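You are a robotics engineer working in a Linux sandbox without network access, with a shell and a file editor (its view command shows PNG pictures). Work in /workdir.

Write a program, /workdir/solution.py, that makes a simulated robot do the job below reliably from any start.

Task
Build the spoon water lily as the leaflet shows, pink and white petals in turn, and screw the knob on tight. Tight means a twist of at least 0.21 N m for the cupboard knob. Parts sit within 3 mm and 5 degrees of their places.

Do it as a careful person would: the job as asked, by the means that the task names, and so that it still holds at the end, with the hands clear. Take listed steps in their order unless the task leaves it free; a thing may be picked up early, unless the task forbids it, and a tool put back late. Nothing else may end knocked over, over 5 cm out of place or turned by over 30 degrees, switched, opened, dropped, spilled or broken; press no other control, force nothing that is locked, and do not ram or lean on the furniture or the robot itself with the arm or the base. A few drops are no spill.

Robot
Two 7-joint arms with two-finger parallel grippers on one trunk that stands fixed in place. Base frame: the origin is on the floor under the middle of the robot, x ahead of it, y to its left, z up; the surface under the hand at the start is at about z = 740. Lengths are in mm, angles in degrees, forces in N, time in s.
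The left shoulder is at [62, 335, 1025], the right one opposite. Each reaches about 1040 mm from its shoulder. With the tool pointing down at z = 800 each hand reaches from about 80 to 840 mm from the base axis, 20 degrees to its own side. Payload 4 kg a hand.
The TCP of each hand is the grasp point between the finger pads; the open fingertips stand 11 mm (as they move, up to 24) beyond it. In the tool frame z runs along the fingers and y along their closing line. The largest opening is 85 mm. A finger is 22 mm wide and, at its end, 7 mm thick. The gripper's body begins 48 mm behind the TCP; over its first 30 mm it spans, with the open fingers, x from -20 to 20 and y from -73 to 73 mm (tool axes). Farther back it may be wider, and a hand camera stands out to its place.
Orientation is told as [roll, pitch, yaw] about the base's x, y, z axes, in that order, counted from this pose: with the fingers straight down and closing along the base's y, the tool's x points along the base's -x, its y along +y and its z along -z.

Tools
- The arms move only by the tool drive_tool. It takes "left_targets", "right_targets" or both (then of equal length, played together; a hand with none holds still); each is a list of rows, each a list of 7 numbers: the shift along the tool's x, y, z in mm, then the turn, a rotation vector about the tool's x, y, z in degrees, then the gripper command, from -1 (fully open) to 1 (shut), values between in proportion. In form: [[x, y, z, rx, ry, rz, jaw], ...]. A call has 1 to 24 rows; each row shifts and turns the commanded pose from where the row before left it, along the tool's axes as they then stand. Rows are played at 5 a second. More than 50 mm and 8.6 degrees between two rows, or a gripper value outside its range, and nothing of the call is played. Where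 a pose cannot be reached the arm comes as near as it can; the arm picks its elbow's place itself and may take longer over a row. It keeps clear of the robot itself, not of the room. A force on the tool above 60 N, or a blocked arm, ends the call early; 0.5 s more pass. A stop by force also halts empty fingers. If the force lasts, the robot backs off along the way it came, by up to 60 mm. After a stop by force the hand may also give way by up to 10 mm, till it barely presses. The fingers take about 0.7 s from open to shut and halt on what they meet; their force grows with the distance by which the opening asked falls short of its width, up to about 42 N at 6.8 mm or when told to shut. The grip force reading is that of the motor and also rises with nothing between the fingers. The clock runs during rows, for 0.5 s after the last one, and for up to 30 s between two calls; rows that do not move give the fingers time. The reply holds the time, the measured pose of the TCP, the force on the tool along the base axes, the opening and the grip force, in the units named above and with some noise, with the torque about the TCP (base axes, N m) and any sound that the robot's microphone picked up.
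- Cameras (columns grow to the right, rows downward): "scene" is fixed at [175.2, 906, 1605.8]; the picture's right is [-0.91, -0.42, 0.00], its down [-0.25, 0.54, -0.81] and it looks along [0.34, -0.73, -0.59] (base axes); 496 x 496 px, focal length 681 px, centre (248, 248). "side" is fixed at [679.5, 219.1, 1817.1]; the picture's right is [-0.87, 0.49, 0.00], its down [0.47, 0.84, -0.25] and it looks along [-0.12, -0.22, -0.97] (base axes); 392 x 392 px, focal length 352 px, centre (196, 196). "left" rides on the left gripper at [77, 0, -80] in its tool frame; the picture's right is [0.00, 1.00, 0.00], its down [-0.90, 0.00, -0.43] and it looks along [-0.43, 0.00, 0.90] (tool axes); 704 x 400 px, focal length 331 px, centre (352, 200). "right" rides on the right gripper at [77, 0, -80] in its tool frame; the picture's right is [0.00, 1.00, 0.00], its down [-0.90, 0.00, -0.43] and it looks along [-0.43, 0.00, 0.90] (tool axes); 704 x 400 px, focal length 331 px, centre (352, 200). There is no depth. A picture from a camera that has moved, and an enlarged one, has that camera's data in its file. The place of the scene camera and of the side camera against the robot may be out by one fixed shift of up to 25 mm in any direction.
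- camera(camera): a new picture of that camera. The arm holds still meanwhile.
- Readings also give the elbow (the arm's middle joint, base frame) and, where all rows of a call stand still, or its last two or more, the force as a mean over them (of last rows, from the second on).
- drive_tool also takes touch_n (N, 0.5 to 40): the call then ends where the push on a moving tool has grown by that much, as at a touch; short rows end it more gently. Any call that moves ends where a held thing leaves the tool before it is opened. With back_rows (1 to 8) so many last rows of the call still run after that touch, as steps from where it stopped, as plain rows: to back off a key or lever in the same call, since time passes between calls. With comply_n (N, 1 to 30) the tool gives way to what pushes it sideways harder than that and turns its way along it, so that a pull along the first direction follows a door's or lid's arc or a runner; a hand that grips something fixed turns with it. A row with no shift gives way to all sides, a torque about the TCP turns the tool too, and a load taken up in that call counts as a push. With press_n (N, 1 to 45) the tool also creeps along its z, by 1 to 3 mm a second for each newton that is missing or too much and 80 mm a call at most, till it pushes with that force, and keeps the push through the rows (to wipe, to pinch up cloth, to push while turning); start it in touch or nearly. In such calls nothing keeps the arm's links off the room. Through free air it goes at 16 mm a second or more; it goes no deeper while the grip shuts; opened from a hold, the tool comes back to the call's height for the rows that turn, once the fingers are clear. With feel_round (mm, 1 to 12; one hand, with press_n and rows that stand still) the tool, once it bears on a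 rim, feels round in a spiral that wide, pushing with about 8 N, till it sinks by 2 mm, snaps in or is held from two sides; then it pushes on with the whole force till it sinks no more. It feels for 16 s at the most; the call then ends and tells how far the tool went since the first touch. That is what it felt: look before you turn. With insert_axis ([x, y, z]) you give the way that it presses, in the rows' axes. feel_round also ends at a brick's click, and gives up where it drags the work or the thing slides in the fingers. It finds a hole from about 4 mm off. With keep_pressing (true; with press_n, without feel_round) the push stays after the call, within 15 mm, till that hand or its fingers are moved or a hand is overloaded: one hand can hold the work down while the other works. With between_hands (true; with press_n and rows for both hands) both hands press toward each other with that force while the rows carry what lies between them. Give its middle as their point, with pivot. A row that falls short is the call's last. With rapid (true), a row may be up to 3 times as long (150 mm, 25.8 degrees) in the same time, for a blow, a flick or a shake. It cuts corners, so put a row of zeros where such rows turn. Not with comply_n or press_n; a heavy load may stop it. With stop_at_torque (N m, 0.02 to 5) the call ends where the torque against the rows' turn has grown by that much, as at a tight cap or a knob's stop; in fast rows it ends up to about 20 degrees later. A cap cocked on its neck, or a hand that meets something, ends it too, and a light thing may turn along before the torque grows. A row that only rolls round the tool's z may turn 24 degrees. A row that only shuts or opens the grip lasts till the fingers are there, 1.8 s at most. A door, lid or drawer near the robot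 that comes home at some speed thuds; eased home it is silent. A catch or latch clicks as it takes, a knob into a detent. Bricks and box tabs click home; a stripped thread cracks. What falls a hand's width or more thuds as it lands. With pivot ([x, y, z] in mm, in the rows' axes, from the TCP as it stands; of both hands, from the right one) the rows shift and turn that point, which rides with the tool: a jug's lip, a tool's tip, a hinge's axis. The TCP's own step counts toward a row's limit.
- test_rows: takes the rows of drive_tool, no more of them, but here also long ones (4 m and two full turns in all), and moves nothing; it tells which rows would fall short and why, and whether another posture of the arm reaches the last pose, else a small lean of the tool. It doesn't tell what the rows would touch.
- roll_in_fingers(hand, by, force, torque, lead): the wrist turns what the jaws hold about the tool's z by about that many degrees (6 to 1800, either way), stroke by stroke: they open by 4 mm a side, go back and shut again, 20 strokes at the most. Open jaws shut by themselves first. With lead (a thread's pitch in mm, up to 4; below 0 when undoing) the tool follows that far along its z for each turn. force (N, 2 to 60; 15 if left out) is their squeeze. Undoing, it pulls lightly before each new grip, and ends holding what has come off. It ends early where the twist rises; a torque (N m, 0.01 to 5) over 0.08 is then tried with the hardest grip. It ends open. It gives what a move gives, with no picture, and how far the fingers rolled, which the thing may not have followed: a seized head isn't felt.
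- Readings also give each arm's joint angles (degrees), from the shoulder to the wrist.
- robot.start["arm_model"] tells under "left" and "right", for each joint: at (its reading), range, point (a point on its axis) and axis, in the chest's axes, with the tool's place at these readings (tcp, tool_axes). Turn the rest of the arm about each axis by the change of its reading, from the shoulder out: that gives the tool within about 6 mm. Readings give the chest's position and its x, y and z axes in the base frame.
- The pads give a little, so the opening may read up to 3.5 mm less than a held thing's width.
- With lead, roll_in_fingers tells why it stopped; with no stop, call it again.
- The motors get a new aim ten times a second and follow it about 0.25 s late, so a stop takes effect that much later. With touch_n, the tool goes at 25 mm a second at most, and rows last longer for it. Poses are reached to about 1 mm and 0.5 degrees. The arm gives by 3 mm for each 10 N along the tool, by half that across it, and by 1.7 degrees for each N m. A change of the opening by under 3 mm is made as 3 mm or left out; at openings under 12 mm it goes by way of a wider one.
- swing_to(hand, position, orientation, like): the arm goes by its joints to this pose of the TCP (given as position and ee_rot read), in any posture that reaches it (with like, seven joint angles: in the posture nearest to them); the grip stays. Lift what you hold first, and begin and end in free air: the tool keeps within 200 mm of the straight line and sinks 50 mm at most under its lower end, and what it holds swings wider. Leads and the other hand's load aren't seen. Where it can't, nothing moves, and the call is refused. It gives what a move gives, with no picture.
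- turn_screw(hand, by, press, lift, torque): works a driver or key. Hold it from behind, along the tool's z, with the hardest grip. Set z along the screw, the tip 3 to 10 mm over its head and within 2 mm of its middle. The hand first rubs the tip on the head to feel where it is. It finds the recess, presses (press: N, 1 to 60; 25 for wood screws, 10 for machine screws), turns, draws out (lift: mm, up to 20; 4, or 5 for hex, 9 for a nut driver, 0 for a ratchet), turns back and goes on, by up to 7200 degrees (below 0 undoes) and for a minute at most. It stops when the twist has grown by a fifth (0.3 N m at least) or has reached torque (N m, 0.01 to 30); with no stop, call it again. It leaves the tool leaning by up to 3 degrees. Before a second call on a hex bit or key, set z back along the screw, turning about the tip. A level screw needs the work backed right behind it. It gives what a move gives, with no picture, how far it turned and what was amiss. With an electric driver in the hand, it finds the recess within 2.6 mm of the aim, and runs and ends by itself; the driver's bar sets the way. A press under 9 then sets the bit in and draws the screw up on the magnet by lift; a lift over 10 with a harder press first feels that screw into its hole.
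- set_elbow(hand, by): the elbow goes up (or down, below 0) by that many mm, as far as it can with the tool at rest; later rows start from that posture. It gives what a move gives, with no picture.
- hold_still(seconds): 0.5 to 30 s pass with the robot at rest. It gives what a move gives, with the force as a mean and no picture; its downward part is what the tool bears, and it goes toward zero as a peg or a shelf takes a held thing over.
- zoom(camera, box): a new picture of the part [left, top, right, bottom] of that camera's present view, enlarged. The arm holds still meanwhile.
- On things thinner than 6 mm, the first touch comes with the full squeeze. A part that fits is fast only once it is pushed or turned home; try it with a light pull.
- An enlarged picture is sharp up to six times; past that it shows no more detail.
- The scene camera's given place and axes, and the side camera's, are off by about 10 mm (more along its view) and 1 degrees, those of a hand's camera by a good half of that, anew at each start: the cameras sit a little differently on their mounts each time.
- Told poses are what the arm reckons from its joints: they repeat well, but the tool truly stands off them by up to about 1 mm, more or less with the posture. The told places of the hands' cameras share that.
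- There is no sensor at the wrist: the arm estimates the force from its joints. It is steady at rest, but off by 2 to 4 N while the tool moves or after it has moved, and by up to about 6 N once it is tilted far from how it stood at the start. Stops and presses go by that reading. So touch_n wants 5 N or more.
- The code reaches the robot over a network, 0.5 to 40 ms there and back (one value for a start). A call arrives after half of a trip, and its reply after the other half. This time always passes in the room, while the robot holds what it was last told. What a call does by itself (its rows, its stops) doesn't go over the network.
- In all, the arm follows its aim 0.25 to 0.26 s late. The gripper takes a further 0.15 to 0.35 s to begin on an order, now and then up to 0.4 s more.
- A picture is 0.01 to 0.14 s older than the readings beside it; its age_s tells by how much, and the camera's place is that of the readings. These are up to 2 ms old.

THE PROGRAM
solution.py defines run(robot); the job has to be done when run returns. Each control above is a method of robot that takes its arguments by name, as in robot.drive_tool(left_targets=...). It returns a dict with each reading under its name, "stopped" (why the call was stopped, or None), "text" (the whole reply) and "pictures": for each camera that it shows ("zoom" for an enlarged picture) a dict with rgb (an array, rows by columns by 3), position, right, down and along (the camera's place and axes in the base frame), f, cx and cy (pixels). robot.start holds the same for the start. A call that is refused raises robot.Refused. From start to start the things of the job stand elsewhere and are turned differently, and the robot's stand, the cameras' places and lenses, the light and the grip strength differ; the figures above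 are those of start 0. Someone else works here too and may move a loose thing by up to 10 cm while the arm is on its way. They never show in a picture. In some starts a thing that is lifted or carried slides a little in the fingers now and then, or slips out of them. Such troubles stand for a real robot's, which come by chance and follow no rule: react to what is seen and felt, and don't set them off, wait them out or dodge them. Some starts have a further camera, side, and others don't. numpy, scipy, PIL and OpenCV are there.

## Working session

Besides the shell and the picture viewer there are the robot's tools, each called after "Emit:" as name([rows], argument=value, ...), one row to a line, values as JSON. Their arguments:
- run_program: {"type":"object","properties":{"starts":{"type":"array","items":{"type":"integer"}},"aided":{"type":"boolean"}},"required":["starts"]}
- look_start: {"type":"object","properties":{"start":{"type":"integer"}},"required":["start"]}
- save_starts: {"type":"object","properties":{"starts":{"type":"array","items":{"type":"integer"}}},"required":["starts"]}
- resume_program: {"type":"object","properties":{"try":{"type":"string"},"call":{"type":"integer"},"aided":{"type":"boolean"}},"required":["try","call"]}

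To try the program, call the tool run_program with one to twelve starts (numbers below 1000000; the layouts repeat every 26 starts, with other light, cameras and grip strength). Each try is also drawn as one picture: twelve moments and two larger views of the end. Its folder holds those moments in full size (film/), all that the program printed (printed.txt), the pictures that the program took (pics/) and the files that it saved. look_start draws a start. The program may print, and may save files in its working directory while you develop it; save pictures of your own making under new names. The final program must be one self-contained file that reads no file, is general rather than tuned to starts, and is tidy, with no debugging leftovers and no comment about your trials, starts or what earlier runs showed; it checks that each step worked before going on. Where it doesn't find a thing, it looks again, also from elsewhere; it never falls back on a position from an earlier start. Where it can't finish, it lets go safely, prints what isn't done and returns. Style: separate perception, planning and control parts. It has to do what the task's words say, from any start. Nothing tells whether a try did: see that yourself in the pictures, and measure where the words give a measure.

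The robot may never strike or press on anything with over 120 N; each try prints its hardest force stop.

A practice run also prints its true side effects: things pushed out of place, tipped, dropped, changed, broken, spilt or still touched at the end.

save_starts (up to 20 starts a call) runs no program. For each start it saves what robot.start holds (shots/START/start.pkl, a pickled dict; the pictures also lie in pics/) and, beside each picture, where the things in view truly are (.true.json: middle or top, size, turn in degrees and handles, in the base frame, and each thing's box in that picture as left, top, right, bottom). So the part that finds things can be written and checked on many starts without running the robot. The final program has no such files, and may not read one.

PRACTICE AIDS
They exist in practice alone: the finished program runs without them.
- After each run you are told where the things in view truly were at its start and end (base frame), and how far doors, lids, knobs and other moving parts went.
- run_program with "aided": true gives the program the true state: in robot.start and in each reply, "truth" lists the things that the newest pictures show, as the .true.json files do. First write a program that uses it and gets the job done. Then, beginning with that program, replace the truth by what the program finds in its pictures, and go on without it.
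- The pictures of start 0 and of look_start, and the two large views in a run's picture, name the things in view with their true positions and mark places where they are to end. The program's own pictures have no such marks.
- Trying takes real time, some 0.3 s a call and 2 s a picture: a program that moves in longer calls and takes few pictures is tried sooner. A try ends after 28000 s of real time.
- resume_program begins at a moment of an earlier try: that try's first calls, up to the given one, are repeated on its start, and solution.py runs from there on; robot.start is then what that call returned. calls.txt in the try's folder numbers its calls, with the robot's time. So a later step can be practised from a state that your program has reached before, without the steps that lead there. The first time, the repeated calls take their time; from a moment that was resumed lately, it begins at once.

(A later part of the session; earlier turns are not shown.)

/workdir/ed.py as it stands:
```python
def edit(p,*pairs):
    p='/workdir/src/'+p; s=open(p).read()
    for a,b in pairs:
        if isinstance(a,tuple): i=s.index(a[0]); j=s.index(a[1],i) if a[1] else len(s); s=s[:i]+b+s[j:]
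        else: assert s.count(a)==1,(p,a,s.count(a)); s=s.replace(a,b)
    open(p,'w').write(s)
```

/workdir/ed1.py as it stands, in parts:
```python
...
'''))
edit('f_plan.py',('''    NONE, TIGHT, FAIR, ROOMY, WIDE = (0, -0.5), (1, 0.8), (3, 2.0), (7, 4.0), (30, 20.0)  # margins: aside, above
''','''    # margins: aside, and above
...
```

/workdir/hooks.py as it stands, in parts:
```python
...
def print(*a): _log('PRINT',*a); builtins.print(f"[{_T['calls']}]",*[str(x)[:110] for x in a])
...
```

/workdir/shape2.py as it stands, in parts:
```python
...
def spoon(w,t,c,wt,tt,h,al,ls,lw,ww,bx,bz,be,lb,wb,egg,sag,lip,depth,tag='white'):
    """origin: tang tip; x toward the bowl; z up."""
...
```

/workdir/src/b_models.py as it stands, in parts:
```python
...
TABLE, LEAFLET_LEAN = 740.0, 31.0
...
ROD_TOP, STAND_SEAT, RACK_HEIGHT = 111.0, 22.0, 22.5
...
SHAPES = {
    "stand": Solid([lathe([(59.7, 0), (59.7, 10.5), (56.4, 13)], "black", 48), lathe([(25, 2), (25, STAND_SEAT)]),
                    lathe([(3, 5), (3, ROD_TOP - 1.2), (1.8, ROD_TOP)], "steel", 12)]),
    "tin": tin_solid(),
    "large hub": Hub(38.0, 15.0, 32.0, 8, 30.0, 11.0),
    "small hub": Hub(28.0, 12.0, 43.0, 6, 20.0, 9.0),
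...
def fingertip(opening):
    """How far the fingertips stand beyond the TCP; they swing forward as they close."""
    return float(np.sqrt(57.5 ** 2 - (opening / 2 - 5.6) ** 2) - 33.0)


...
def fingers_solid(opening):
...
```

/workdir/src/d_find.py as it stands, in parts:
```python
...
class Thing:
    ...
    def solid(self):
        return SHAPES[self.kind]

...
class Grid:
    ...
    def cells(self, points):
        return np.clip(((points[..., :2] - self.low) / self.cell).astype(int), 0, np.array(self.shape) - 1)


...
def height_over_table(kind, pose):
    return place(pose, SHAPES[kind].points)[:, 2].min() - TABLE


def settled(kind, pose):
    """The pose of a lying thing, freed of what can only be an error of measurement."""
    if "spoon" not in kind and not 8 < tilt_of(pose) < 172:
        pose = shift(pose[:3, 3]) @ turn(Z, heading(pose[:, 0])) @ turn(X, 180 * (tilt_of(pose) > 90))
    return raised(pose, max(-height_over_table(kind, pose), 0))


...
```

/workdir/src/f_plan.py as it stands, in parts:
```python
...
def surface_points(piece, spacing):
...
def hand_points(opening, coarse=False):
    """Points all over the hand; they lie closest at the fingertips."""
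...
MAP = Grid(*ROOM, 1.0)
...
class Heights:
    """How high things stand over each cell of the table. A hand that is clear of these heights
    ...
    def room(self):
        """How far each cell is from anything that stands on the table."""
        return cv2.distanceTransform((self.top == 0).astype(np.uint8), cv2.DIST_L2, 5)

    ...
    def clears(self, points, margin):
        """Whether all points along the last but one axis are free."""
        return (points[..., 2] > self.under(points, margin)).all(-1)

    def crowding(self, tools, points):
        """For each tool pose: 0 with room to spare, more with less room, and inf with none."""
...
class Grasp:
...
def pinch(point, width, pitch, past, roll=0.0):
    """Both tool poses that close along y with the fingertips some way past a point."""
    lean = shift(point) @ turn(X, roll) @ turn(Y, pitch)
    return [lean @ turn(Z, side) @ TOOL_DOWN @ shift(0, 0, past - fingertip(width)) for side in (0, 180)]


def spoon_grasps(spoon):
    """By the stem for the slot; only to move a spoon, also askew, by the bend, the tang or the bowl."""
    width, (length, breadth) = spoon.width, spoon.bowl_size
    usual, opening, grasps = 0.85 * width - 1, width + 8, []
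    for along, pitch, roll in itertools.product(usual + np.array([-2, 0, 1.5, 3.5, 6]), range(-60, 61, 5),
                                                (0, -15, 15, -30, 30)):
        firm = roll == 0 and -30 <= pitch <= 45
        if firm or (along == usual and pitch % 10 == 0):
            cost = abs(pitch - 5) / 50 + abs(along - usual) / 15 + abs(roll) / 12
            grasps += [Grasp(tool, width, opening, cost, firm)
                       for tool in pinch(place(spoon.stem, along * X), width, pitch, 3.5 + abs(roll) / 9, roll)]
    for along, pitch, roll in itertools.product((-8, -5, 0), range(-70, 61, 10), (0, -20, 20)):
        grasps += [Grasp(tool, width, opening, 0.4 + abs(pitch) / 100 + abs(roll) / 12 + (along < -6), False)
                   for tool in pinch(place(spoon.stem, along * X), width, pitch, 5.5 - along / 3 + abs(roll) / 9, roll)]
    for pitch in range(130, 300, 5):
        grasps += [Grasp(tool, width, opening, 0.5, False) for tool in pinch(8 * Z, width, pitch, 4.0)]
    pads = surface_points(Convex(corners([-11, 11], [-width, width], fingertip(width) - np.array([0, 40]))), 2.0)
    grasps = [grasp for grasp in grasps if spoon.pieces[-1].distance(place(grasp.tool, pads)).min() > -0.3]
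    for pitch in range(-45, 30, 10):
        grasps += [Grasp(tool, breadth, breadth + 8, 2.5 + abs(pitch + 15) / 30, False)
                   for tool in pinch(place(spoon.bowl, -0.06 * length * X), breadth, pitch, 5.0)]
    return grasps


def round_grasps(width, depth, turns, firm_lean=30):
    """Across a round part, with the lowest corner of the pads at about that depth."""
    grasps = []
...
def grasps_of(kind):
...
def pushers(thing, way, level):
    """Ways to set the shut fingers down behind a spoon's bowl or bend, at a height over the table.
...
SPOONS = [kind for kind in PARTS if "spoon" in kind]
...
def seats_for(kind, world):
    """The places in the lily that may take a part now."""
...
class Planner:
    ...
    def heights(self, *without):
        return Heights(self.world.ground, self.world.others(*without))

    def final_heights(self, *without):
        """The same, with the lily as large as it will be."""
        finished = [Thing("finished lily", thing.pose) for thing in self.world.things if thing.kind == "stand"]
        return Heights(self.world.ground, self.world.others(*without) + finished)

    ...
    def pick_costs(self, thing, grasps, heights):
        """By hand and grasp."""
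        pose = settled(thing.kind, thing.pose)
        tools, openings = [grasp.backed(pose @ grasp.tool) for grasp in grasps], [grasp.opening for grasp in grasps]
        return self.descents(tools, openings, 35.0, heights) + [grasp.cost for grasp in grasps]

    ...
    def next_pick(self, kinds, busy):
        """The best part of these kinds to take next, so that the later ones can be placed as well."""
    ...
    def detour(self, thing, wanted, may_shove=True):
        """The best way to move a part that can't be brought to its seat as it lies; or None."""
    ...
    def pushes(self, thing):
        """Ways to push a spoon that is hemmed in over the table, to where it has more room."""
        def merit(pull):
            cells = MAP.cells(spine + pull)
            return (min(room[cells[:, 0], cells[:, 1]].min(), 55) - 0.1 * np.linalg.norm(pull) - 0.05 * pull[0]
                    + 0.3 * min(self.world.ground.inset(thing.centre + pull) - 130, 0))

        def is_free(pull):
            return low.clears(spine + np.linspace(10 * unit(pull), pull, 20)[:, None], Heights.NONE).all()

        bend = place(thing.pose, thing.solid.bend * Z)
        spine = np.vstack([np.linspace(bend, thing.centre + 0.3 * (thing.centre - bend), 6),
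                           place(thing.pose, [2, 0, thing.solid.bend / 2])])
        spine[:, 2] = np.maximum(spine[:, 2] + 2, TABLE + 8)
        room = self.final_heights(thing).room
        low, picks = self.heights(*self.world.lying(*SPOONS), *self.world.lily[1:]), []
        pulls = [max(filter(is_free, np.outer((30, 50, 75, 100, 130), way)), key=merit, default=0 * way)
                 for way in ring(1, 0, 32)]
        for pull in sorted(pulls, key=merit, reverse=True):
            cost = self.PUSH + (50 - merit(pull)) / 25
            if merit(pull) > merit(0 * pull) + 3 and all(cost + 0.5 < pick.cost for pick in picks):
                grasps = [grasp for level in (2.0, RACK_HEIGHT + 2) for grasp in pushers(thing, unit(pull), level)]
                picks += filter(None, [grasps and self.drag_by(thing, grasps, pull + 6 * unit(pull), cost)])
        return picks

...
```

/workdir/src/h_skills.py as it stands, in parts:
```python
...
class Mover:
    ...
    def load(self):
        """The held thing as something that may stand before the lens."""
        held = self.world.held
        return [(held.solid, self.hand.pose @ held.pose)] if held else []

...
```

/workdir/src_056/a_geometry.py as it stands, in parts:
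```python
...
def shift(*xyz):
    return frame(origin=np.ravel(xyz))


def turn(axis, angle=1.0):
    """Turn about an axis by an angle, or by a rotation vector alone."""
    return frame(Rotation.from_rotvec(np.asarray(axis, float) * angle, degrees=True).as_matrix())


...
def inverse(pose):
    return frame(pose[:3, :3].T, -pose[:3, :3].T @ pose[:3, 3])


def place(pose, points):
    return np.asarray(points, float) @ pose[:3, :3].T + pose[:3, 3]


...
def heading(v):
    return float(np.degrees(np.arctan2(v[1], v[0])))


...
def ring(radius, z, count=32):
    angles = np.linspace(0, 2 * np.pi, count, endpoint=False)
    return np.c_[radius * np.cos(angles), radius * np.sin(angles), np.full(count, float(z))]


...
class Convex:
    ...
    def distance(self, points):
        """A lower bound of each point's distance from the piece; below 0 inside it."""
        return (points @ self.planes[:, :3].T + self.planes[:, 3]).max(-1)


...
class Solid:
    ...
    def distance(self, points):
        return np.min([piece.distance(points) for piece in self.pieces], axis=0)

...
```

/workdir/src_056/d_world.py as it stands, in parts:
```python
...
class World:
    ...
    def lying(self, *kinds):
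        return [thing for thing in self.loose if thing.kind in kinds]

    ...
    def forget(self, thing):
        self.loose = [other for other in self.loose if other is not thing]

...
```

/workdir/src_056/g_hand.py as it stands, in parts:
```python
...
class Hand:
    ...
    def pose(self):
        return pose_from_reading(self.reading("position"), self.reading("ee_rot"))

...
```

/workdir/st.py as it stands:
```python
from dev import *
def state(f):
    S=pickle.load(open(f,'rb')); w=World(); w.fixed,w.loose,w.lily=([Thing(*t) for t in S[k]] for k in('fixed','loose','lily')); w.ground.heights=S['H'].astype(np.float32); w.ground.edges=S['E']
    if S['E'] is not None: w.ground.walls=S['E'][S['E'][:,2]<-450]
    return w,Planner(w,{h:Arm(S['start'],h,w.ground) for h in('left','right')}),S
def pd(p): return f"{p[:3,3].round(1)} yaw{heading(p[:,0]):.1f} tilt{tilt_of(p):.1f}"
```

View /workdir/v/m.png

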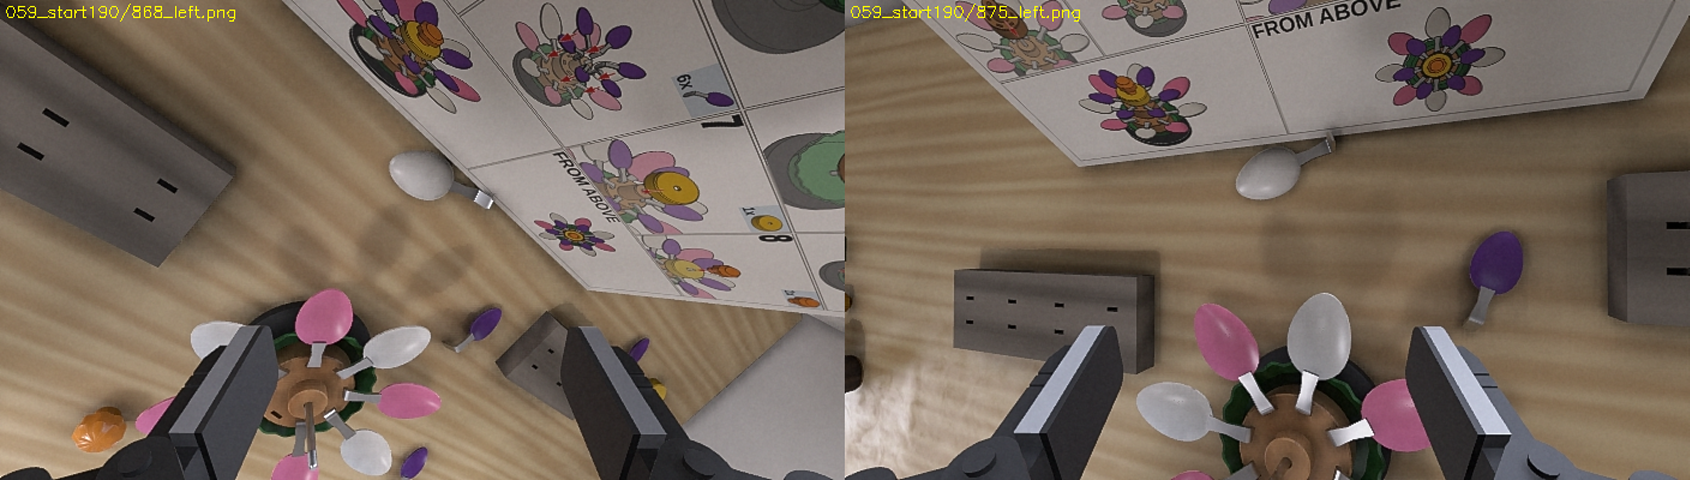

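```bash
cd /workdir && cat dev.py; cat > b4.py <<'E'
from st import *
w,p,S=state('runs/059_start190/state_0770.pkl')
t=w.lying('white spoon')[0]; print(pd(t.pose),pd(settled(t.kind,t.pose)),pd(w.fixed[0].pose))
L=w.fixed[0]
print(place(inverse(L.pose),place(t.pose,[[0,0,0],[0,0,20],[55,0,30]])).round(1))
print('grasps',np.isfinite(p.pick_costs(t,grasps_of(t.kind),p.heights(t))).sum())
print(p.pushes(t))
thing=t
bend = place(thing.pose, thing.solid.bend * Z)
spine = np.vstack([np.linspace(bend, thing.centre + 0.3 * (thing.centre - bend), 6), place(thing.pose, [2, 0, thing.solid.bend / 2])])
spine[:, 2] = np.maximum(spine[:, 2] + 2, TABLE + 8); print(spine.round())
low=p.heights(*w.lying(*SPOONS), *w.lily[1:]); room=p.final_heights(t).room
for way in ring(1,0,32):
    free=[d for d in (30,50,75,100,130) if low.clears(spine + np.linspace(10 * way, d*way, 20)[:, None], Heights.NONE).all()]
    ms=[room[tuple(MAP.cells(spine+d*way).T)].min().round() for d in free]
    g=[grasp for level in (2.0, RACK_HEIGHT + 2) for grasp in pushers(thing, way, level)]
    cr=p.heights(None).crowding([t.pose@k.tool for k in g],hand_points(0)) if g else np.array([])
    print(round(heading(way)),free,ms,len(g),np.unique(cr,return_counts=True))
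E
python b4.py; sed -n 1,140p src/d_find.py
```

```text
import glob,pickle
from mont import mont
exec(''.join(open(f).read() for f in sorted(glob.glob('/workdir/src/*.py'))))
np.set_printoptions(precision=2,suppress=True,linewidth=170)
def draw(view,solid,pose,col=(0,255,0),img=None,sp=1.0):
    img=view.rgb[:,:,::-1].copy() if img is None else img
    l,d,o,t=solid.visible_edges(place(inverse(pose),view.eye),sp); P=place(pose,l)
    for u in view.project(P[view.shows(P)]): cv2.circle(img,(int(u[0]*16),int(u[1]*16)),8,col,-1,cv2.LINE_AA,4)
    return img
def start(s): return pickle.load(open(f'/workdir/shots/{s}/start.pkl','rb'))
[821.3   0.2 763. ] yaw110.8 tilt168.2 [821.3   0.2 763. ] yaw110.8 tilt168.2 [822.5  32.5 737.3] yaw1.5 tilt0.5
[[ -1.8 -32.3  25.7]
 [ -3.3 -28.4   6.1]
 [-21.7  24.3   7.7]]
grasps 0
[Pick(hand='right', thing=Thing(kind='white spoon', pose=array([[ -0.35,   0.94,  -0.07, 821.35],
       [  0.92,   0.35,   0.19,   0.15],
       [  0.2 ,   0.  ,  -0.98, 763.  ],
       [  0.  ,   0.  ,   0.  ,   1.  ]]), score=0.845393020102562, evidence=0.0), grasp=Grasp(tool=array([[-0.79, -0.61,  0.07, 72.79],
       [ 0.55, -0.64,  0.53,  5.8 ],
       [-0.28,  0.46,  0.84, 11.23],
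       [ 0.  ,  0.  ,  0.  ,  1.  ]]), width=0.0, opening=0.0, cost=np.float64(1.7833333333333332), firm=False, axial=False, reach=0.0), seats=[], direct=False, cost=np.float64(8.462080454462589), pull=array([-31.11, -46.56,   0.  ]))]
[[820.   4. 748.]
 [815.  17. 748.]
 [810.  30. 748.]
 [805.  43. 748.]
 [800.  56. 748.]
 [795.  69. 748.]
 [820.   4. 756.]]
0 [] [] 546 (array([0. , 0.4, 1.2, 8. , inf]), array([  1, 121, 121,  23, 280]))
11 [] [] 546 (array([0. , 0.4, 1.2, 8. , inf]), array([  2, 109,  98,  55, 282]))
23 [] [] 540 (array([0.4, 1.2, 8. , inf]), array([107,  96,  57, 280]))
34 [] [] 546 (array([0.4, 1.2, 8. , inf]), array([121,  84,  68, 273]))
45 [] [] 526 (array([0.4, 1.2, 8. , inf]), array([104,  73,  76, 273]))
56 [] [] 512 (array([0.4, 1.2, 8. , inf]), array([ 77,  51,  70, 314]))
68 [] [] 468 (array([0.4, 1.2, 8. , inf]), array([ 55,  38,  46, 329]))
79 [] [] 424 (array([0.4, 1.2, 8. , inf]), array([ 52,  18,  14, 340]))
90 [30, 50, 75, 100, 130] [np.float32(3.0), np.float32(3.0), np.float32(2.0), np.float32(2.0), np.float32(1.0)] 546 (array([0. , 0.4, 1.2, 8. , inf]), array([  2,  51,  13,  19, 461]))
101 [30, 50, 75, 100, 130] [np.float32(8.0), np.float32(12.0), np.float32(16.0), np.float32(21.0), np.float32(26.0)] 738 (array([0.4, 1.2, 8. , inf]), array([ 30,   7,  20, 681]))
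112 [30, 50, 75, 100, 130] [np.float32(14.0), np.float32(22.0), np.float32(30.0), np.float32(38.0), np.float32(26.0)] 744 (array([inf]), array([744]))
124 [30, 50, 75, 100, 130] [np.float32(19.0), np.float32(30.0), np.float32(44.0), np.float32(22.0), np.float32(4.0)] 624 (array([inf]), array([624]))
135 [30, 50, 75, 100] [np.float32(25.0), np.float32(38.0), np.float32(45.0), np.float32(22.0)] 540 (array([inf]), array([540]))
146 [30, 50, 75, 100, 130] [np.float32(28.0), np.float32(44.0), np.float32(34.0), np.float32(20.0), np.float32(4.0)] 424 (array([inf]), array([424]))
158 [30, 50, 75, 100, 130] [np.float32(31.0), np.float32(42.0), np.float32(23.0), np.float32(5.0), np.float32(0.0)] 468 (array([inf]), array([468]))
169 [30, 50, 75, 100, 130] [np.float32(33.0), np.float32(36.0), np.float32(14.0), np.float32(0.0), np.float32(0.0)] 478 (array([inf]), array([478]))
180 [30, 50, 75, 100, 130] [np.float32(34.0), np.float32(31.0), np.float32(8.0), np.float32(0.0), np.float32(0.0)] 526 (array([inf]), array([526]))
-169 [30, 50, 75, 100, 130] [np.float32(33.0), np.float32(29.0), np.float32(4.0), np.float32(0.0), np.float32(0.0)] 546 (array([inf]), array([546]))
-158 [30, 50, 75, 100, 130] [np.float32(31.0), np.float32(30.0), np.float32(6.0), np.float32(0.0), np.float32(0.0)] 540 (array([inf]), array([540]))
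-146 [30, 50, 75, 100, 130] [np.float32(29.0), np.float32(33.0), np.float32(11.0), np.float32(0.0), np.float32(0.0)] 546 (array([inf]), array([546]))
-135 [30, 50, 75, 100, 130] [np.float32(26.0), np.float32(39.0), np.float32(20.0), np.float32(4.0), np.float32(0.0)] 546 (array([inf]), array([546]))
-124 [30, 50, 75, 100, 130] [np.float32(21.0), np.float32(32.0), np.float32(32.0), np.float32(22.0), np.float32(0.0)] 416 (array([1.2, 8. , inf]), array([  2,   1, 413]))
-113 [30, 50, 75, 100, 130] [np.float32(16.0), np.float32(24.0), np.float32(34.0), np.float32(31.0), np.float32(12.0)] 312 (array([1.2, 8. , inf]), array([  9,  17, 286]))
-101 [30, 50, 75, 100, 130] [np.float32(10.0), np.float32(14.0), np.float32(20.0), np.float32(26.0), np.float32(32.0)] 204 (array([1.2, 8. , inf]), array([ 16,  35, 153]))
-90 [30, 50, 75, 100, 130] [np.float32(5.0), np.float32(5.0), np.float32(6.0), np.float32(7.0), np.float32(8.0)] 314 (array([0.4, 1.2, 8. , inf]), array([  7,  38,  48, 221]))
-79 [] [] 336 (array([0.4, 1.2, 8. , inf]), array([  6,  50,  96, 184]))
-67 [] [] 336 (array([0.4, 1.2, 8. , inf]), array([ 18,  89, 116, 113]))
-56 [] [] 294 (array([0.4, 1.2, 8. , inf]), array([31, 99, 89, 75]))
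-45 [] [] 280 (array([0.4, 1.2, 8. , inf]), array([38, 93, 73, 76]))
-34 [] [] 310 (array([0.4, 1.2, 8. , inf]), array([ 44,  81,  63, 122]))
-23 [] [] 296 (array([0.4, 1.2, 8. , inf]), array([ 48,  70,  55, 123]))
-11 [] [] 416 (array([0. , 0.4, 1.2, 8. , inf]), array([  6,  84,  94,  38, 194]))


# ======================================================================================
# Perception: finding the things on the table
# ======================================================================================

@dataclass
class Looks:
    """How a kind of thing shows from above and how it may lie."""
    count: int
    contrast: tuple             # the mix of light, red and yellow in which it stands out
    outline: tuple              # length and breadth
    red: tuple                  # its tones against the table's: least and most
    yellow: tuple
    turns: tuple = (0,)         # the turns against its outline that are worth a try
    rests: tuple = ((0, 0),)    # pitch, and height over the table
    hues: tuple = (-180, 180)   # the angle from red toward yellow
    topples: tuple = ()         # the pitches at which it may lie after a fall
    edgewise: tuple = ()        # its outline if it stands on its rim

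    def suits(self, tones):
        _, red, yellow = tones
        return all(least < value < most for value, (least, most) in (
            (red, self.red), (yellow, self.yellow), (heading([red, yellow]), self.hues)))


FOUND, SURE = 0.5, 0.77         # the least score of a fit that counts as a find, and as beyond doubt
SPOON_WAYS = (0, -20, 20, 180, 160, 200), ((25, 0), (5, 15), (193.5, 0))
LOOKS = {
    "stand": Looks(1, (-0.5, 0, -1), (119, 119), (-0.35, 0.1), (-0.7, -0.08)),
    "long rack": Looks(1, (-0.2, 0, -1), (80, 230), (-0.3, 0.1), (-0.6, -0.05), (0, -4, 4)),
    "short rack": Looks(1, (-0.2, 0, -1), (80, 146), (-0.3, 0.1), (-0.6, -0.05), (0, -4, 4)),
    "tin": Looks(1, (0, -1, 0), (112, 112), (-2.0, -0.25), (-0.6, 0.4), (0, 6, 12)),
    "large hub": Looks(1, (0, 2.5, 1.5), (76, 76), (0.03, 0.45), (-0.1, 0.5), (0, 11, 22, 34),
                       topples=(180, 152, 90), edgewise=(88, 36)),
    "small hub": Looks(1, (0, 2.5, 1.5), (56, 56), (0.03, 0.45), (-0.1, 0.5), (0, 15, 30, 45),
                       topples=(180, 125, 90), edgewise=(64, 36)),
    "disc": Looks(1, (0, 0, 1), (52, 52), (-0.2, 0.25), (0.05, 3.0), hues=(69, 135),
                  topples=(180, 90), edgewise=(58, 22)),
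    "knob": Looks(1, (0, 0.8, 0.6), (32, 32), (0.1, 1.5), (0.1, 3.0), (0, 15, 30), topples=(180, 90, 59)),
    "pink spoon": Looks(4, (0, 1.3, -0.7), (55, 38), (0.12, 1.0), (-0.6, -0.05), *SPOON_WAYS),
    "white spoon": Looks(4, (0.5, 0, -1.6), (55, 38), (-0.25, 0.06), (-0.6, -0.05), *SPOON_WAYS),
    "teaspoon": Looks(6, (0, 0.4, -0.8), (41, 28), (0.0, 0.9), (-1.8, -0.35), *SPOON_WAYS),
}


@dataclass(eq=False)
class Thing:
    kind: str
    pose: np.ndarray
    score: float = 0.0
    evidence: float = 0.0       # the score's excess, weighted by how much edge it rests on

    @property
    def solid(self):
        return SHAPES[self.kind]

    @property
    def points(self):
        return place(self.pose, self.solid.points)

    @property
    def middle(self):
        return place(self.pose, self.solid.middle)

    @property
    def centre(self):
        return place(self.pose, centre_of(self.kind))


def gap_between(thing, pose):
    """How far the points of a thing are, at the most, from where this pose puts them."""
    return np.linalg.norm(place(pose, thing.solid.points) - thing.points, axis=1).max()


class Grid:
    """Square cells over the table."""

    def __init__(self, low, high, cell):
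        self.low, self.cell = np.array(low, float), cell
        self.shape = tuple(np.ceil((high - self.low) / cell).astype(int))

    def points(self, z):
        cells = np.indices(self.shape).transpose(1, 2, 0)
        return np.dstack([self.low + (cells + 0.5) * self.cell, np.full(self.shape, z)])

    def cells(self, points):
        return np.clip(((points[..., :2] - self.low) / self.cell).astype(int), 0, np.array(self.shape) - 1)


class TopView:
    """The tones that some views show, redrawn as from straight above."""

    CELL = 2.0

    def __init__(self, views, z=TABLE + 12):
        rim = np.vstack([view.at_height(corners(*zip((0, 0), view.size), [0])[:, :2], z) for view in views])
        low, high = np.clip([rim.min(0)[:2], rim.max(0)[:2]], *ROOM)
        self.points = Grid(low, high + 4 * self.CELL, self.CELL).points(z)
        total, count = 0.0, 0
        for view in views:
            seen = view.overlooks(self.points)
            total, count = total + (view.tones(self.points) - view.table_tones) * seen[..., None], count + seen
        self.tones = (total / np.maximum(count, 1)[..., None]).astype(np.float32)
        self.seen = cv2.erode((count > 0).astype(np.uint8), np.ones((5, 5), np.uint8))

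    def match(self, contrast, line, angles, blur):
        """The best places and turns for a line that has more of the contrast on its left."""
        blur /= self.CELL
        slopes = np.stack(np.gradient(cv2.GaussianBlur(self.tones @ np.float32(contrast), (0, 0), blur)))
        slopes *= self.seen / np.sqrt((slopes ** 2).sum(0) + (0.035 / blur) ** 2)
        responses = []
        for angle in angles:
            turned = place(turn(Z, angle), line) / self.CELL
            spots, index = along_segments(turned[:-1], turned[1:], 0.5)
            inward = np.cross(Z, unit(np.diff(turned, axis=0)))[index] / len(index)
            reach = int(np.abs(spots).max()) + 2
            kernels = np.zeros((2 * reach + 1, 2 * reach + 1, 3), np.float32)
            np.add.at(kernels, tuple((spots[:, :2].round().astype(int) + reach).T), inward)
            responses.append(sum(cv2.filter2D(slopes[k], -1, kernels[..., k], borderType=cv2.BORDER_CONSTANT)
                                 for k in (0, 1)))
        best, which = np.max(responses, axis=0), np.argmax(responses, axis=0)
        peaks = np.argwhere((best == cv2.dilate(best, np.ones((21, 21), np.uint8))) & (best > 0.4))
        peaks = sorted(map(tuple, peaks), key=lambda cell: -best[cell])
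        return [(self.points[cell], angles[which[cell]]) for cell in peaks]

    def spot(self, kind, outline):
        """The places and turns at which a kind of thing may show with that outline."""
        if "rack" in kind:
            line, angles = corners([-1, 1], [-1, 1], [0])[[0, 2, 3, 1, 0]], range(0, 180, 5)
        else:
            line, angles = ring(1, 0)[[*range(32), 0]], range(0, 180, 15 if np.ptp(outline) else 180)
        return self.match(LOOKS[kind].contrast, line * [*outline, 0] / 2, angles, min(outline) / 18)


def hub_for(kind):
    return "small hub" if kind == "teaspoon" else "large hub"


def centre_of(kind):
```

```bash
cd /workdir && cat > mc.py <<'E'
from st import *
import sys,time,os
from multiprocessing import Pool
STATES=['runs/059_start190/state_0770.pkl']
for d in sorted(glob.glob('runs/059_start18[0-9]')):
    fs=sorted(glob.glob(d+'/state_*.pkl'))
    for f in fs:
        S=pickle.load(open(f,'rb'))
        if len(S['lily'])==9: STATES.append(f); break
def scene(seed,what):
    r=np.random.default_rng(seed); w,p,S=state(STATES[seed%len(STATES)])
    t=w.lying('white spoon','pink spoon')[0]; w.forget(t)
    pitch=(25,193.5)[r.uniform()<0.4]
    obs={'leaflet':w.fixed,'rack':w.lying('long rack'),'lily':w.lily[:1]}[what][0]
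    pts=np.vstack([surface_points(q,4.0) for q in t.solid.pieces])
    for _ in range(5000):
        pose=turn(Z,r.uniform(0,360))@turn(Y,pitch)
        c=place(obs.pose,{'leaflet':[r.uniform(-60,0),r.uniform(-220,220),0],'rack':[r.uniform(-100,100),r.uniform(-180,180),0],'lily':[r.uniform(-140,140),r.uniform(-140,140),0]}[what])
        pose=shift(*(c-place(pose,t.solid.middle))[:2],-height_over_table(t.kind,pose))@pose
        P=place(pose,pts); ds=[o.solid.distance(place(inverse(o.pose),P)).min() if np.linalg.norm(o.middle-c)<400 else 99 for o in w.things]
        d=obs.solid.distance(place(inverse(obs.pose),P)).min()
        if min(ds)>0.3 and d<(12 if what!='lily' else 25) and (what!='leaflet' or place(inverse(obs.pose),P)[:,0].max()<3): break
    t=Thing(t.kind,pose); w.loose.append(t); return w,p,t,pitch,d,obs
def one(a):
    seed,what=a; w,p,t,pitch,d,obs=scene(seed,what); t0=time.process_time()
    seats=seats_for(t.kind,w); pick=p.detour(t,seats[:1])
    rel=inverse(obs.pose)@t.pose
    how='NONE' if not pick else ('push' if pick.pull is not None and not pick.grasp.width else 'drag '+pick.thing.kind if pick.pull is not None else 'other' if pick.thing is not t else f'take w{pick.grasp.width}')
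    return f"{what} {seed} {'up' if pitch<90 else 'DOWN'} gap{d:.0f} yaw{heading(rel[:,0]):.0f} at{rel[:2,3].round()} {how} {pick.cost if pick else 0:.1f} cpu{time.process_time()-t0:.0f}"
if __name__=='__main__':
    jobs=[(s,what) for what in sys.argv[1].split(',') for s in eval(sys.argv[2])]
    with Pool(2) as pool:
        for l in pool.imap(one,jobs): print(l,flush=True)
E
export OMP_NUM_THREADS=1 OPENBLAS_NUM_THREADS=1; timeout 560 python mc.py leaflet 'range(60)' > mc_leaflet0.txt; awk '{print $3,($0~/NONE/?"NONE":$0~/push/?"push":$0~/take/?"take":"oth")}' mc_leaflet0.txt | sort | uniq -c; grep NONE mc_leaflet0.txt
```

```text
      2 DOWN NONE
      8 DOWN oth
      7 DOWN push
      5 DOWN take
      2 up oth
      1 up push
     35 up take
leaflet 11 DOWN gap5 yaw102 at[-11. -36.] NONE 0.0 cpu5
leaflet 54 DOWN gap4 yaw101 at[  -8. -205.] NONE 0.0 cpu0
```

```bash
cd /workdir && grep -v 'up.*take w10.0 [0-3]\.' mc_leaflet0.txt; export OMP_NUM_THREADS=1 OPENBLAS_NUM_THREADS=1; timeout 500 python mc.py rack,lily 'range(30)' > mc_rl0.txt; grep -v 'take w10.0 [0-3]\.' mc_rl0.txt
```

```text
leaflet 2 DOWN gap3 yaw-80 at[-28.  69.] take w10.0 5.2 cpu1
leaflet 3 DOWN gap5 yaw163 at[-2. 53.] push 6.5 cpu6
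leaflet 4 up gap8 yaw84 at[-33.  19.] drag stand 6.4 cpu4
leaflet 5 up gap4 yaw-71 at[-44. -53.] take w10.0 4.6 cpu1
leaflet 8 DOWN gap3 yaw177 at[  2. 124.] push 6.7 cpu6
leaflet 11 DOWN gap5 yaw102 at[-11. -36.] NONE 0.0 cpu5
leaflet 12 DOWN gap9 yaw161 at[  -8. -155.] drag stand 9.0 cpu5
leaflet 18 DOWN gap10 yaw-7 at[-95. -77.] take w10.0 5.6 cpu1
leaflet 20 DOWN gap9 yaw71 at[-47.  22.] other 6.3 cpu3
leaflet 21 up gap8 yaw-104 at[-15.  -1.] take w10.0 5.0 cpu5
leaflet 22 DOWN gap9 yaw-130 at[-13. 159.] push 5.9 cpu4
leaflet 23 up gap1 yaw58 at[-54.  71.] drag stand 6.5 cpu4
leaflet 24 DOWN gap9 yaw110 at[ -15. -168.] drag short rack 6.9 cpu3
leaflet 25 DOWN gap7 yaw179 at[ -4. -59.] drag stand 9.0 cpu3
leaflet 29 DOWN gap6 yaw-169 at[ -4. 135.] push 7.2 cpu3
leaflet 30 DOWN gap8 yaw97 at[-18.  65.] push 6.8 cpu5
leaflet 32 DOWN gap2 yaw26 at[-75. -97.] push 8.7 cpu3
leaflet 34 DOWN gap12 yaw134 at[-16.  36.] other 6.9 cpu4
leaflet 35 DOWN gap5 yaw-31 at[-76. 178.] take w10.0 5.5 cpu1
leaflet 36 DOWN gap4 yaw73 at[ -35. -134.] take w10.0 4.8 cpu1
leaflet 41 up gap4 yaw-108 at[  -7. -120.] push 6.8 cpu2
leaflet 44 DOWN gap10 yaw144 at[-13. 186.] push 5.8 cpu3
leaflet 46 up gap3 yaw29 at[-82.  32.] take w37.6 4.3 cpu2
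leaflet 48 DOWN gap5 yaw56 at[-56. -88.] drag stand 6.3 cpu2
leaflet 49 DOWN gap11 yaw2 at[-96. 171.] take w10.0 5.3 cpu1
leaflet 53 DOWN gap2 yaw118 at[ -2. -48.] other 9.0 cpu3
leaflet 54 DOWN gap4 yaw101 at[  -8. -205.] NONE 0.0 cpu0
leaflet 58 DOWN gap6 yaw-40 at[ -70. -132.] drag stand 6.3 cpu2
rack 2 DOWN gap9 yaw-81 at[-77.  18.] take w10.0 4.8 cpu1
rack 3 DOWN gap7 yaw161 at[-49. -61.] push 6.1 cpu4
rack 6 up gap3 yaw158 at[ 24. 123.] push 5.0 cpu5
rack 8 DOWN gap10 yaw40 at[ -81. -184.] push 5.2 cpu2
rack 9 up gap6 yaw103 at[ 53. 107.] take w37.6 2.9 cpu4
rack 11 DOWN gap1 yaw104 at[ 73. -24.] take w10.0 5.2 cpu1
rack 12 DOWN gap8 yaw152 at[125.  34.] take w10.0 5.2 cpu1
rack 13 up gap8 yaw-32 at[  26. -127.] push 6.3 cpu5
rack 18 DOWN gap9 yaw-69 at[-89.  -5.] take w10.0 5.2 cpu1
rack 20 DOWN gap3 yaw-51 at[47. 48.] push 5.9 cpu5
rack 22 DOWN gap7 yaw-162 at[-50.   5.] push 5.1 cpu5
rack 24 DOWN gap1 yaw88 at[-20. 117.] push 5.2 cpu5
rack 25 DOWN gap6 yaw-144 at[118. -28.] take w10.0 5.7 cpu2
rack 29 DOWN gap11 yaw-175 at[137.  43.] take w10.0 5.2 cpu2
lily 2 DOWN gap23 yaw138 at[  86. -139.] take w10.0 5.2 cpu2
lily 3 DOWN gap13 yaw78 at[-91.  -5.] drag stand 6.3 cpu6
lily 4 up gap21 yaw138 at[ 9. 85.] take w37.6 2.9 cpu3
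lily 5 up gap13 yaw85 at[-82.  -4.] other 9.0 cpu6
lily 6 up gap8 yaw-73 at[ 23. -64.] take w37.6 2.9 cpu3
lily 8 DOWN gap23 yaw-15 at[-154.  -26.] take w10.0 5.6 cpu1
lily 10 up gap8 yaw82 at[47. 52.] drag stand 6.3 cpu5
lily 11 DOWN gap8 yaw-137 at[ 11. -70.] other 6.3 cpu7
lily 12 DOWN gap22 yaw-172 at[ -7. -86.] take w10.0 5.2 cpu2
lily 13 up gap1 yaw144 at[-35.  52.] take w37.6 2.9 cpu7
lily 14 up gap17 yaw133 at[103.  29.] drag stand 6.0 cpu6
lily 16 up gap22 yaw92 at[-87.  -2.] other 9.0 cpu7
lily 18 DOWN gap13 yaw-169 at[-63.  44.] push 6.0 cpu3
lily 19 up gap9 yaw80 at[-39.  61.] take w37.6 5.4 cpu4
lily 20 DOWN gap22 yaw98 at[-73.  45.] other 6.3 cpu8
lily 21 up gap15 yaw-135 at[  9. -78.] take w37.6 5.1 cpu5
lily 22 DOWN gap6 yaw-165 at[ -7. -68.] drag stand 6.3 cpu6
lily 23 up gap7 yaw171 at[-66. -19.] take w37.6 3.7 cpu5
lily 24 DOWN gap7 yaw-115 at[-48. -45.] drag stand 6.3 cpu6
lily 25 DOWN gap19 yaw18 at[ -75. -115.] take w10.0 5.2 cpu1
lily 29 DOWN gap5 yaw-169 at[143.  45.] take w10.0 5.2 cpu1
```

```bash
cd /workdir && python - <<'E'
from ed import edit
edit('f_plan.py',
("""                   for tool in pinch(place(spoon.bowl, -0.06 * length * X), breadth, pitch, 5.0)]
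    return grasps
""","""                   for tool in pinch(place(spoon.bowl, -0.06 * length * X), breadth, pitch, 5.0)]
    for lean, aside in itertools.product(range(-50, 51, 10), (0, -8, 8)):
        grasps += [Grasp(turn(Z, 90) @ tool, spoon.THICK, 12.0, 0.3 + abs(lean) / 100 + abs(aside) / 20, False)
                   for tool in pinch([aside, 0, 7], spoon.THICK, 180 + lean, 4.0)]
    return grasps
"""),
("""\"\"\"By the stem for the slot; only to move a spoon, also askew, by the bend, the tang or the bowl.\"\"\"""",
 """\"\"\"By the stem for the slot; only to move a spoon, also askew, by the bend, the tang's edges, the bowl
    or the tang's faces.\"\"\""""),
("""        pulls = [max(filter(is_free, np.outer((30, 50, 75, 100, 130), way)), key=merit, default=0 * way)
                 for way in ring(1, 0, 32)]
""","""        pulls = [share * max(filter(is_free, np.outer((30, 50, 75, 100, 130), way)), key=merit, default=0 * way)
                 for way in ring(1, 0, 32) for share in (1, 0.5)]
"""))
E
cat > b5.py <<'E'
from dev import *
for kind in ('white spoon','teaspoon'):
    sp=SHAPES[kind]; tang=surface_points(sp.pieces[0],0.5)
    for g in grasps_of(kind):
        if g.width<3:
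            P=place(inverse(g.tool),tang); tip=fingertip(g.width); face=(np.abs(P[:,1])>1.3)
            inside=face&(np.abs(P[:,0])<11)&(P[:,2]<tip)
            rest=np.vstack([surface_points(q,1.0) for q in sp.pieces[1:]])
            d=fingers_solid(12).distance(place(inverse(g.tool),rest)).min()
            u=-g.tool[:3,2]
            if g.tool[1,0]*u[2]>0: print(kind[:3],'lean%.0f'%np.degrees(np.arctan2(u[1],-u[2])),'aside',round(g.cost,2),'share%.2f'%(inside.sum()/face.sum()),'gap%.1f'%d,end=' | ')
E
python b5.py; export OMP_NUM_THREADS=1 OPENBLAS_NUM_THREADS=1; echo; timeout 560 python mc.py leaflet,rack,lily 'range(40)' > mc1.txt; grep 'DOWN\|NONE' mc1.txt
```

```text
whi lean50 aside 0.8 share0.62 gap1.3 | whi lean50 aside 1.2 share0.71 gap1.3 | whi lean50 aside 1.2 share0.13 gap5.8 | whi lean40 aside 0.7 share0.57 gap2.4 | whi lean40 aside 1.1 share0.66 gap2.0 | whi lean40 aside 1.1 share0.19 gap6.9 | whi lean30 aside 0.6 share0.54 gap3.9 | whi lean30 aside 1.0 share0.60 gap2.7 | whi lean30 aside 1.0 share0.23 gap7.6 | whi lean20 aside 0.5 share0.52 gap5.3 | whi lean20 aside 0.9 share0.53 gap3.6 | whi lean20 aside 0.9 share0.29 gap8.1 | whi lean10 aside 0.4 share0.51 gap6.7 | whi lean10 aside 0.8 share0.46 gap5.3 | whi lean10 aside 0.8 share0.34 gap8.1 | whi lean0 aside 0.3 share0.49 gap7.7 | whi lean0 aside 0.7 share0.40 gap7.7 | whi lean0 aside 0.7 share0.38 gap7.7 | whi lean-10 aside 0.4 share0.51 gap6.7 | whi lean-10 aside 0.8 share0.35 gap8.1 | whi lean-10 aside 0.8 share0.46 gap5.3 | whi lean-20 aside 0.5 share0.52 gap5.3 | whi lean-20 aside 0.9 share0.30 gap8.1 | whi lean-20 aside 0.9 share0.53 gap3.8 | whi lean-30 aside 0.6 share0.54 gap3.9 | whi lean-30 aside 1.0 share0.24 gap7.6 | whi lean-30 aside 1.0 share0.60 gap2.7 | whi lean-40 aside 0.7 share0.58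 gap2.4 | whi lean-40 aside 1.1 share0.19 gap6.9 | whi lean-40 aside 1.1 share0.66 gap2.0 | whi lean-50 aside 0.8 share0.63 gap1.4 | whi lean-50 aside 1.2 share0.14 gap5.8 | whi lean-50 aside 1.2 share0.71 gap1.3 | tea lean50 aside 0.8 share0.66 gap1.0 | tea lean50 aside 1.2 share0.75 gap1.4 | tea lean50 aside 1.2 share0.12 gap6.1 | tea lean40 aside 0.7 share0.60 gap2.5 | tea lean40 aside 1.1 share0.72 gap1.6 | tea lean40 aside 1.1 share0.19 gap7.0 | tea lean30 aside 0.6 share0.56 gap3.8 | tea lean30 aside 1.0 share0.67 gap2.2 | tea lean30 aside 1.0 share0.25 gap7.5 | tea lean20 aside 0.5 share0.54 gap5.0 | tea lean20 aside 0.9 share0.61 gap3.3 | tea lean20 aside 0.9 share0.32 gap7.7 | tea lean10 aside 0.4 share0.54 gap6.2 | tea lean10 aside 0.8 share0.53 gap4.8 | tea lean10 aside 0.8 share0.37 gap7.6 | tea lean0 aside 0.3 share0.55 gap7.0 | tea lean0 aside 0.7 share0.48 gap7.0 | tea lean0 aside 0.7 share0.46 gap7.0 | tea lean-10 aside 0.4 share0.54 gap6.2 | tea lean-10 aside 0.8 share0.39 gap7.6 | tea lean-10 aside 0.8 share0.52 gap4.8 | tea lean-20 aside 0.5 share0.54 gap5.0 | tea lean-20 aside 0.9 share0.33 gap7.7 | tea lean-20 aside 0.9 share0.61 gap3.2 | tea lean-30 aside 0.6 share0.57 gap3.8 | tea lean-30 aside 1.0 share0.26 gap7.5 | tea lean-30 aside 1.0 share0.67 gap2.2 | tea lean-40 aside 0.7 share0.61 gap2.9 | tea lean-40 aside 1.1 share0.19 gap7.0 | tea lean-40 aside 1.1 share0.72 gap1.5 | tea lean-50 aside 0.8 share0.67 gap1.2 | tea lean-50 aside 1.2 share0.13 gap6.1 | tea lean-50 aside 1.2 share0.75 gap1.2 | 
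leaflet 2 DOWN gap3 yaw-80 at[-28.  69.] take w10.0 5.2 cpu1
leaflet 3 DOWN gap5 yaw163 at[-2. 53.] push 6.5 cpu11
leaflet 8 DOWN gap3 yaw177 at[  2. 124.] push 6.7 cpu12
leaflet 11 DOWN gap5 yaw102 at[-11. -36.] take w2.8 6.1 cpu2
leaflet 12 DOWN gap9 yaw161 at[  -8. -155.] push 8.2 cpu7
leaflet 18 DOWN gap10 yaw-7 at[-95. -77.] take w2.8 5.4 cpu2
leaflet 20 DOWN gap9 yaw71 at[-47.  22.] other 6.2 cpu3
leaflet 22 DOWN gap9 yaw-130 at[-13. 159.] take w2.8 6.1 cpu1
leaflet 24 DOWN gap9 yaw110 at[ -15. -168.] take w2.8 6.4 cpu4
leaflet 25 DOWN gap7 yaw179 at[ -4. -59.] drag stand 9.0 cpu3
leaflet 29 DOWN gap6 yaw-169 at[ -4. 135.] push 6.9 cpu8
leaflet 30 DOWN gap8 yaw97 at[-18.  65.] take w2.8 6.2 cpu2
leaflet 32 DOWN gap2 yaw26 at[-75. -97.] take w2.8 5.6 cpu1
leaflet 34 DOWN gap12 yaw134 at[-16.  36.] other 6.6 cpu5
leaflet 35 DOWN gap5 yaw-31 at[-76. 178.] take w10.0 5.5 cpu1
leaflet 36 DOWN gap4 yaw73 at[ -35. -134.] take w10.0 4.8 cpu1
rack 2 DOWN gap9 yaw-81 at[-77.  18.] take w10.0 4.8 cpu1
rack 3 DOWN gap7 yaw161 at[-49. -61.] push 6.1 cpu7
rack 8 DOWN gap10 yaw40 at[ -81. -184.] take w2.8 6.3 cpu2
rack 11 DOWN gap1 yaw104 at[ 73. -24.] take w2.8 5.1 cpu2
rack 12 DOWN gap8 yaw152 at[125.  34.] take w10.0 5.2 cpu2
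rack 18 DOWN gap9 yaw-69 at[-89.  -5.] take w2.8 5.1 cpu2
rack 20 DOWN gap3 yaw-51 at[47. 48.] push 5.9 cpu6
rack 22 DOWN gap7 yaw-162 at[-50.   5.] push 5.1 cpu5
rack 24 DOWN gap1 yaw88 at[-20. 117.] push 5.2 cpu5
rack 25 DOWN gap6 yaw-144 at[118. -28.] take w2.8 5.3 cpu2
rack 29 DOWN gap11 yaw-175 at[137.  43.] take w2.8 5.1 cpu2
rack 30 DOWN gap7 yaw-26 at[ 18. 151.] take w10.0 5.3 cpu1
rack 32 DOWN gap10 yaw18 at[-132. -109.] take w10.0 4.9 cpu1
rack 34 DOWN gap6 yaw-50 at[ 51. -35.] push 5.9 cpu3
rack 35 DOWN gap12 yaw-164 at[  56. -132.] take w2.8 5.5 cpu1
rack 36 DOWN gap9 yaw168 at[-51. -17.] push 6.0 cpu3
lily 2 DOWN gap23 yaw138 at[  86. -139.] take w2.8 5.0 cpu2
lily 3 DOWN gap13 yaw78 at[-91.  -5.] drag stand 6.2 cpu8
lily 8 DOWN gap23 yaw-15 at[-154.  -26.] take w10.0 5.6 cpu1
lily 11 DOWN gap8 yaw-137 at[ 11. -70.] other 6.2 cpu7
lily 12 DOWN gap22 yaw-172 at[ -7. -86.] take w10.0 5.2 cpu2
lily 18 DOWN gap13 yaw-169 at[-63.  44.] push 6.0 cpu3
lily 20 DOWN gap22 yaw98 at[-73.  45.] other 6.2 cpu10
lily 22 DOWN gap6 yaw-165 at[ -7. -68.] drag stand 6.2 cpu7
lily 24 DOWN gap7 yaw-115 at[-48. -45.] drag stand 6.2 cpu7
lily 25 DOWN gap19 yaw18 at[ -75. -115.] take w2.8 5.2 cpu2
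lily 29 DOWN gap5 yaw-169 at[143.  45.] take w10.0 5.2 cpu2
lily 30 DOWN gap8 yaw-63 at[-68. -29.] drag stand 6.2 cpu7
lily 32 DOWN gap23 yaw141 at[-60.  57.] drag stand 6.2 cpu10
lily 34 DOWN gap17 yaw62 at[ 80. -14.] take w10.0 6.7 cpu2
lily 35 DOWN gap13 yaw-59 at[-54. -57.] drag stand 6.2 cpu6
lily 36 DOWN gap21 yaw-33 at[-26. 128.] take w10.0 4.8 cpu1
```

```bash
cd /workdir && python - <<'E'
from ed import edit
edit('f_plan.py',
("""    for lean, aside in itertools.product(range(-50, 51, 10), (0, -8, 8)):
        grasps += [Grasp(turn(Z, 90) @ tool, spoon.THICK, 12.0, 0.3 + abs(lean) / 100 + abs(aside) / 20, False)
                   for tool in pinch([aside, 0, 7], spoon.THICK, 180 + lean, 4.0)]
""","""    for lean, aside in itertools.product(range(-50, 51, 10), (0, -7, 7)):
        cost = 0.8 + abs(lean) / 100 + abs(aside) / 20
        grasps += [Grasp(turn(Z, 90) @ tool @ shift(aside, 0, 0), spoon.THICK, 12.0, cost, False)
                   for tool in pinch(7 * Z, spoon.THICK, 180 + lean, 4.0)]
"""))
E
cat > b4.py <<'E'
from st import *
w,p,S=state('runs/059_start190/state_0808.pkl')
w2,_,_=state('runs/059_start190/state_0770.pkl'); t=w2.lying('white spoon')[0]; w.loose.append(t)
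pick=p.next_pick(['white spoon'],'left'); print(pick.hand,pick.cost,pick.grasp.width,pick.pull,pd(t.pose@pick.grasp.tool))
E
python b4.py; python build.py hooks.py runs/059_start190/state_0808.pkl
```

```text
right 8.913067716086701 0.0 [-17.22 -25.78   0.  ] [800.7  71.  766.9] yaw144.1 tilt144.0
```

Emit:
resume_program(try="059_start190", call=808)

```text
start 190: the program ran to its end; ended at 1555 s after 214 calls; force stops 0; side effects: none; picture: runs/060_start190/film.png
truly, at the start (base frame, mm): lily stand middle [612.0, 20.0, 795.0], turned 176.0 degrees; tart tin middle [586.0, -238.0, 748.0], turned -85.0 degrees; large hub middle [560.0, -371.0, 756.0], turned 55.0 degrees; soup spoon middle [586.0, 405.0, 743.0], turned -145.0 degrees; soup spoon middle [628.0, 305.0, 767.0], turned 180.0 degrees; soup spoon middle [702.0, 498.0, 743.0], turned -47.0 degrees; soup spoon middle [635.0, 145.0, 743.0], turned -44.0 degrees; soup spoon middle [770.0, 156.0, 743.0], turned 124.0 degrees; soup spoon middle [735.0, 357.0, 743.0], turned -75.0 degrees; soup spoon middle [732.0, 245.0, 767.0], turned 0.0 degrees; soup spoon middle [886.0, 341.0, 743.0], turned -164.0 degrees; small hub middle [418.0, -166.0, 761.0], turned 73.0 degrees; teaspoon middle [682.0, -53.0, 742.0], turned -106.0 degrees; teaspoon middle [690.0, -446.0, 742.0], turned 98.0 degrees; teaspoon middle [810.0, -321.0, 742.0], turned -15.0 degrees; teaspoon middle [426.0, 27.0, 742.0], turned -54.0 degrees
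truly, at the end (base frame, mm): lily stand middle [612.0, 20.0, 795.0], turned 176.0 degrees; tart tin middle [612.0, 19.0, 770.0], turned -90.0 degrees; large hub middle [611.0, 19.0, 780.0], turned -150.0 degrees; soup spoon middle [594.0, -48.0, 787.0], turned -105.0 degrees; soup spoon middle [671.0, 54.0, 787.0], turned 30.0 degrees; soup spoon middle [629.0, 86.0, 787.0], turned 75.0 degrees; soup spoon middle [577.0, 80.0, 787.0], turned 120.0 degrees; soup spoon middle [807.0, 39.0, 750.0], turned 110.0 degrees; soup spoon middle [647.0, -40.0, 787.0], turned -60.0 degrees; soup spoon middle [678.0, 1.0, 787.0], turned -15.0 degrees; soup spoon middle [551.0, -16.0, 787.0], turned -150.0 degrees; small hub middle [418.0, -166.0, 761.0], turned 73.0 degrees; teaspoon middle [481.0, -270.0, 742.0], turned 0.0 degrees; teaspoon middle [690.0, -446.0, 742.0], turned 98.0 degrees; teaspoon middle [810.0, -321.0, 742.0], turned -15.0 degrees; teaspoon middle [426.0, 27.0, 742.0], turned -54.0 degrees
[834] Trying again: the white spoon lies otherwise than it seemed.
[844] Trying again: the white spoon lies otherwise than it seemed.
[845] Trying again: the white spoon can't be taken as it seems to lie.
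[869] Trying again: a move was stopped: stopped in row 8 (left hand): the force on the tool changed by as much as wa
[876] Trying again: a move was stopped: stopped in row 8 (left hand): the force on the tool changed by as much as wa
[884] Trying again: a move was stopped: stopped in row 9 (left hand): the force on the tool changed by as much as wa
[894] Trying again: the white spoon is no longer where it was.
[936] Trying again: the white spoon can't be taken as it seems to lie.
[951] Trying again: the white spoon can't be taken as it seems to lie.
[966] Trying again: the white spoon can't be taken as it seems to lie.
[981] Trying again: the white spoon can't be taken as it seems to lie.
[1002] Trying again: a move was stopped: stopped in row 8 (left hand): the force on the tool changed by as much as wa
[1009] Trying again: a move was stopped: stopped in row 8 (left hand): the force on the tool changed by as much as wa
[1018] Trying again: the white spoon is no longer where it was.
[1019] Stopped: a step keeps failing. Not built in: white spoon, small hub, teaspoon, disc, knob.
```

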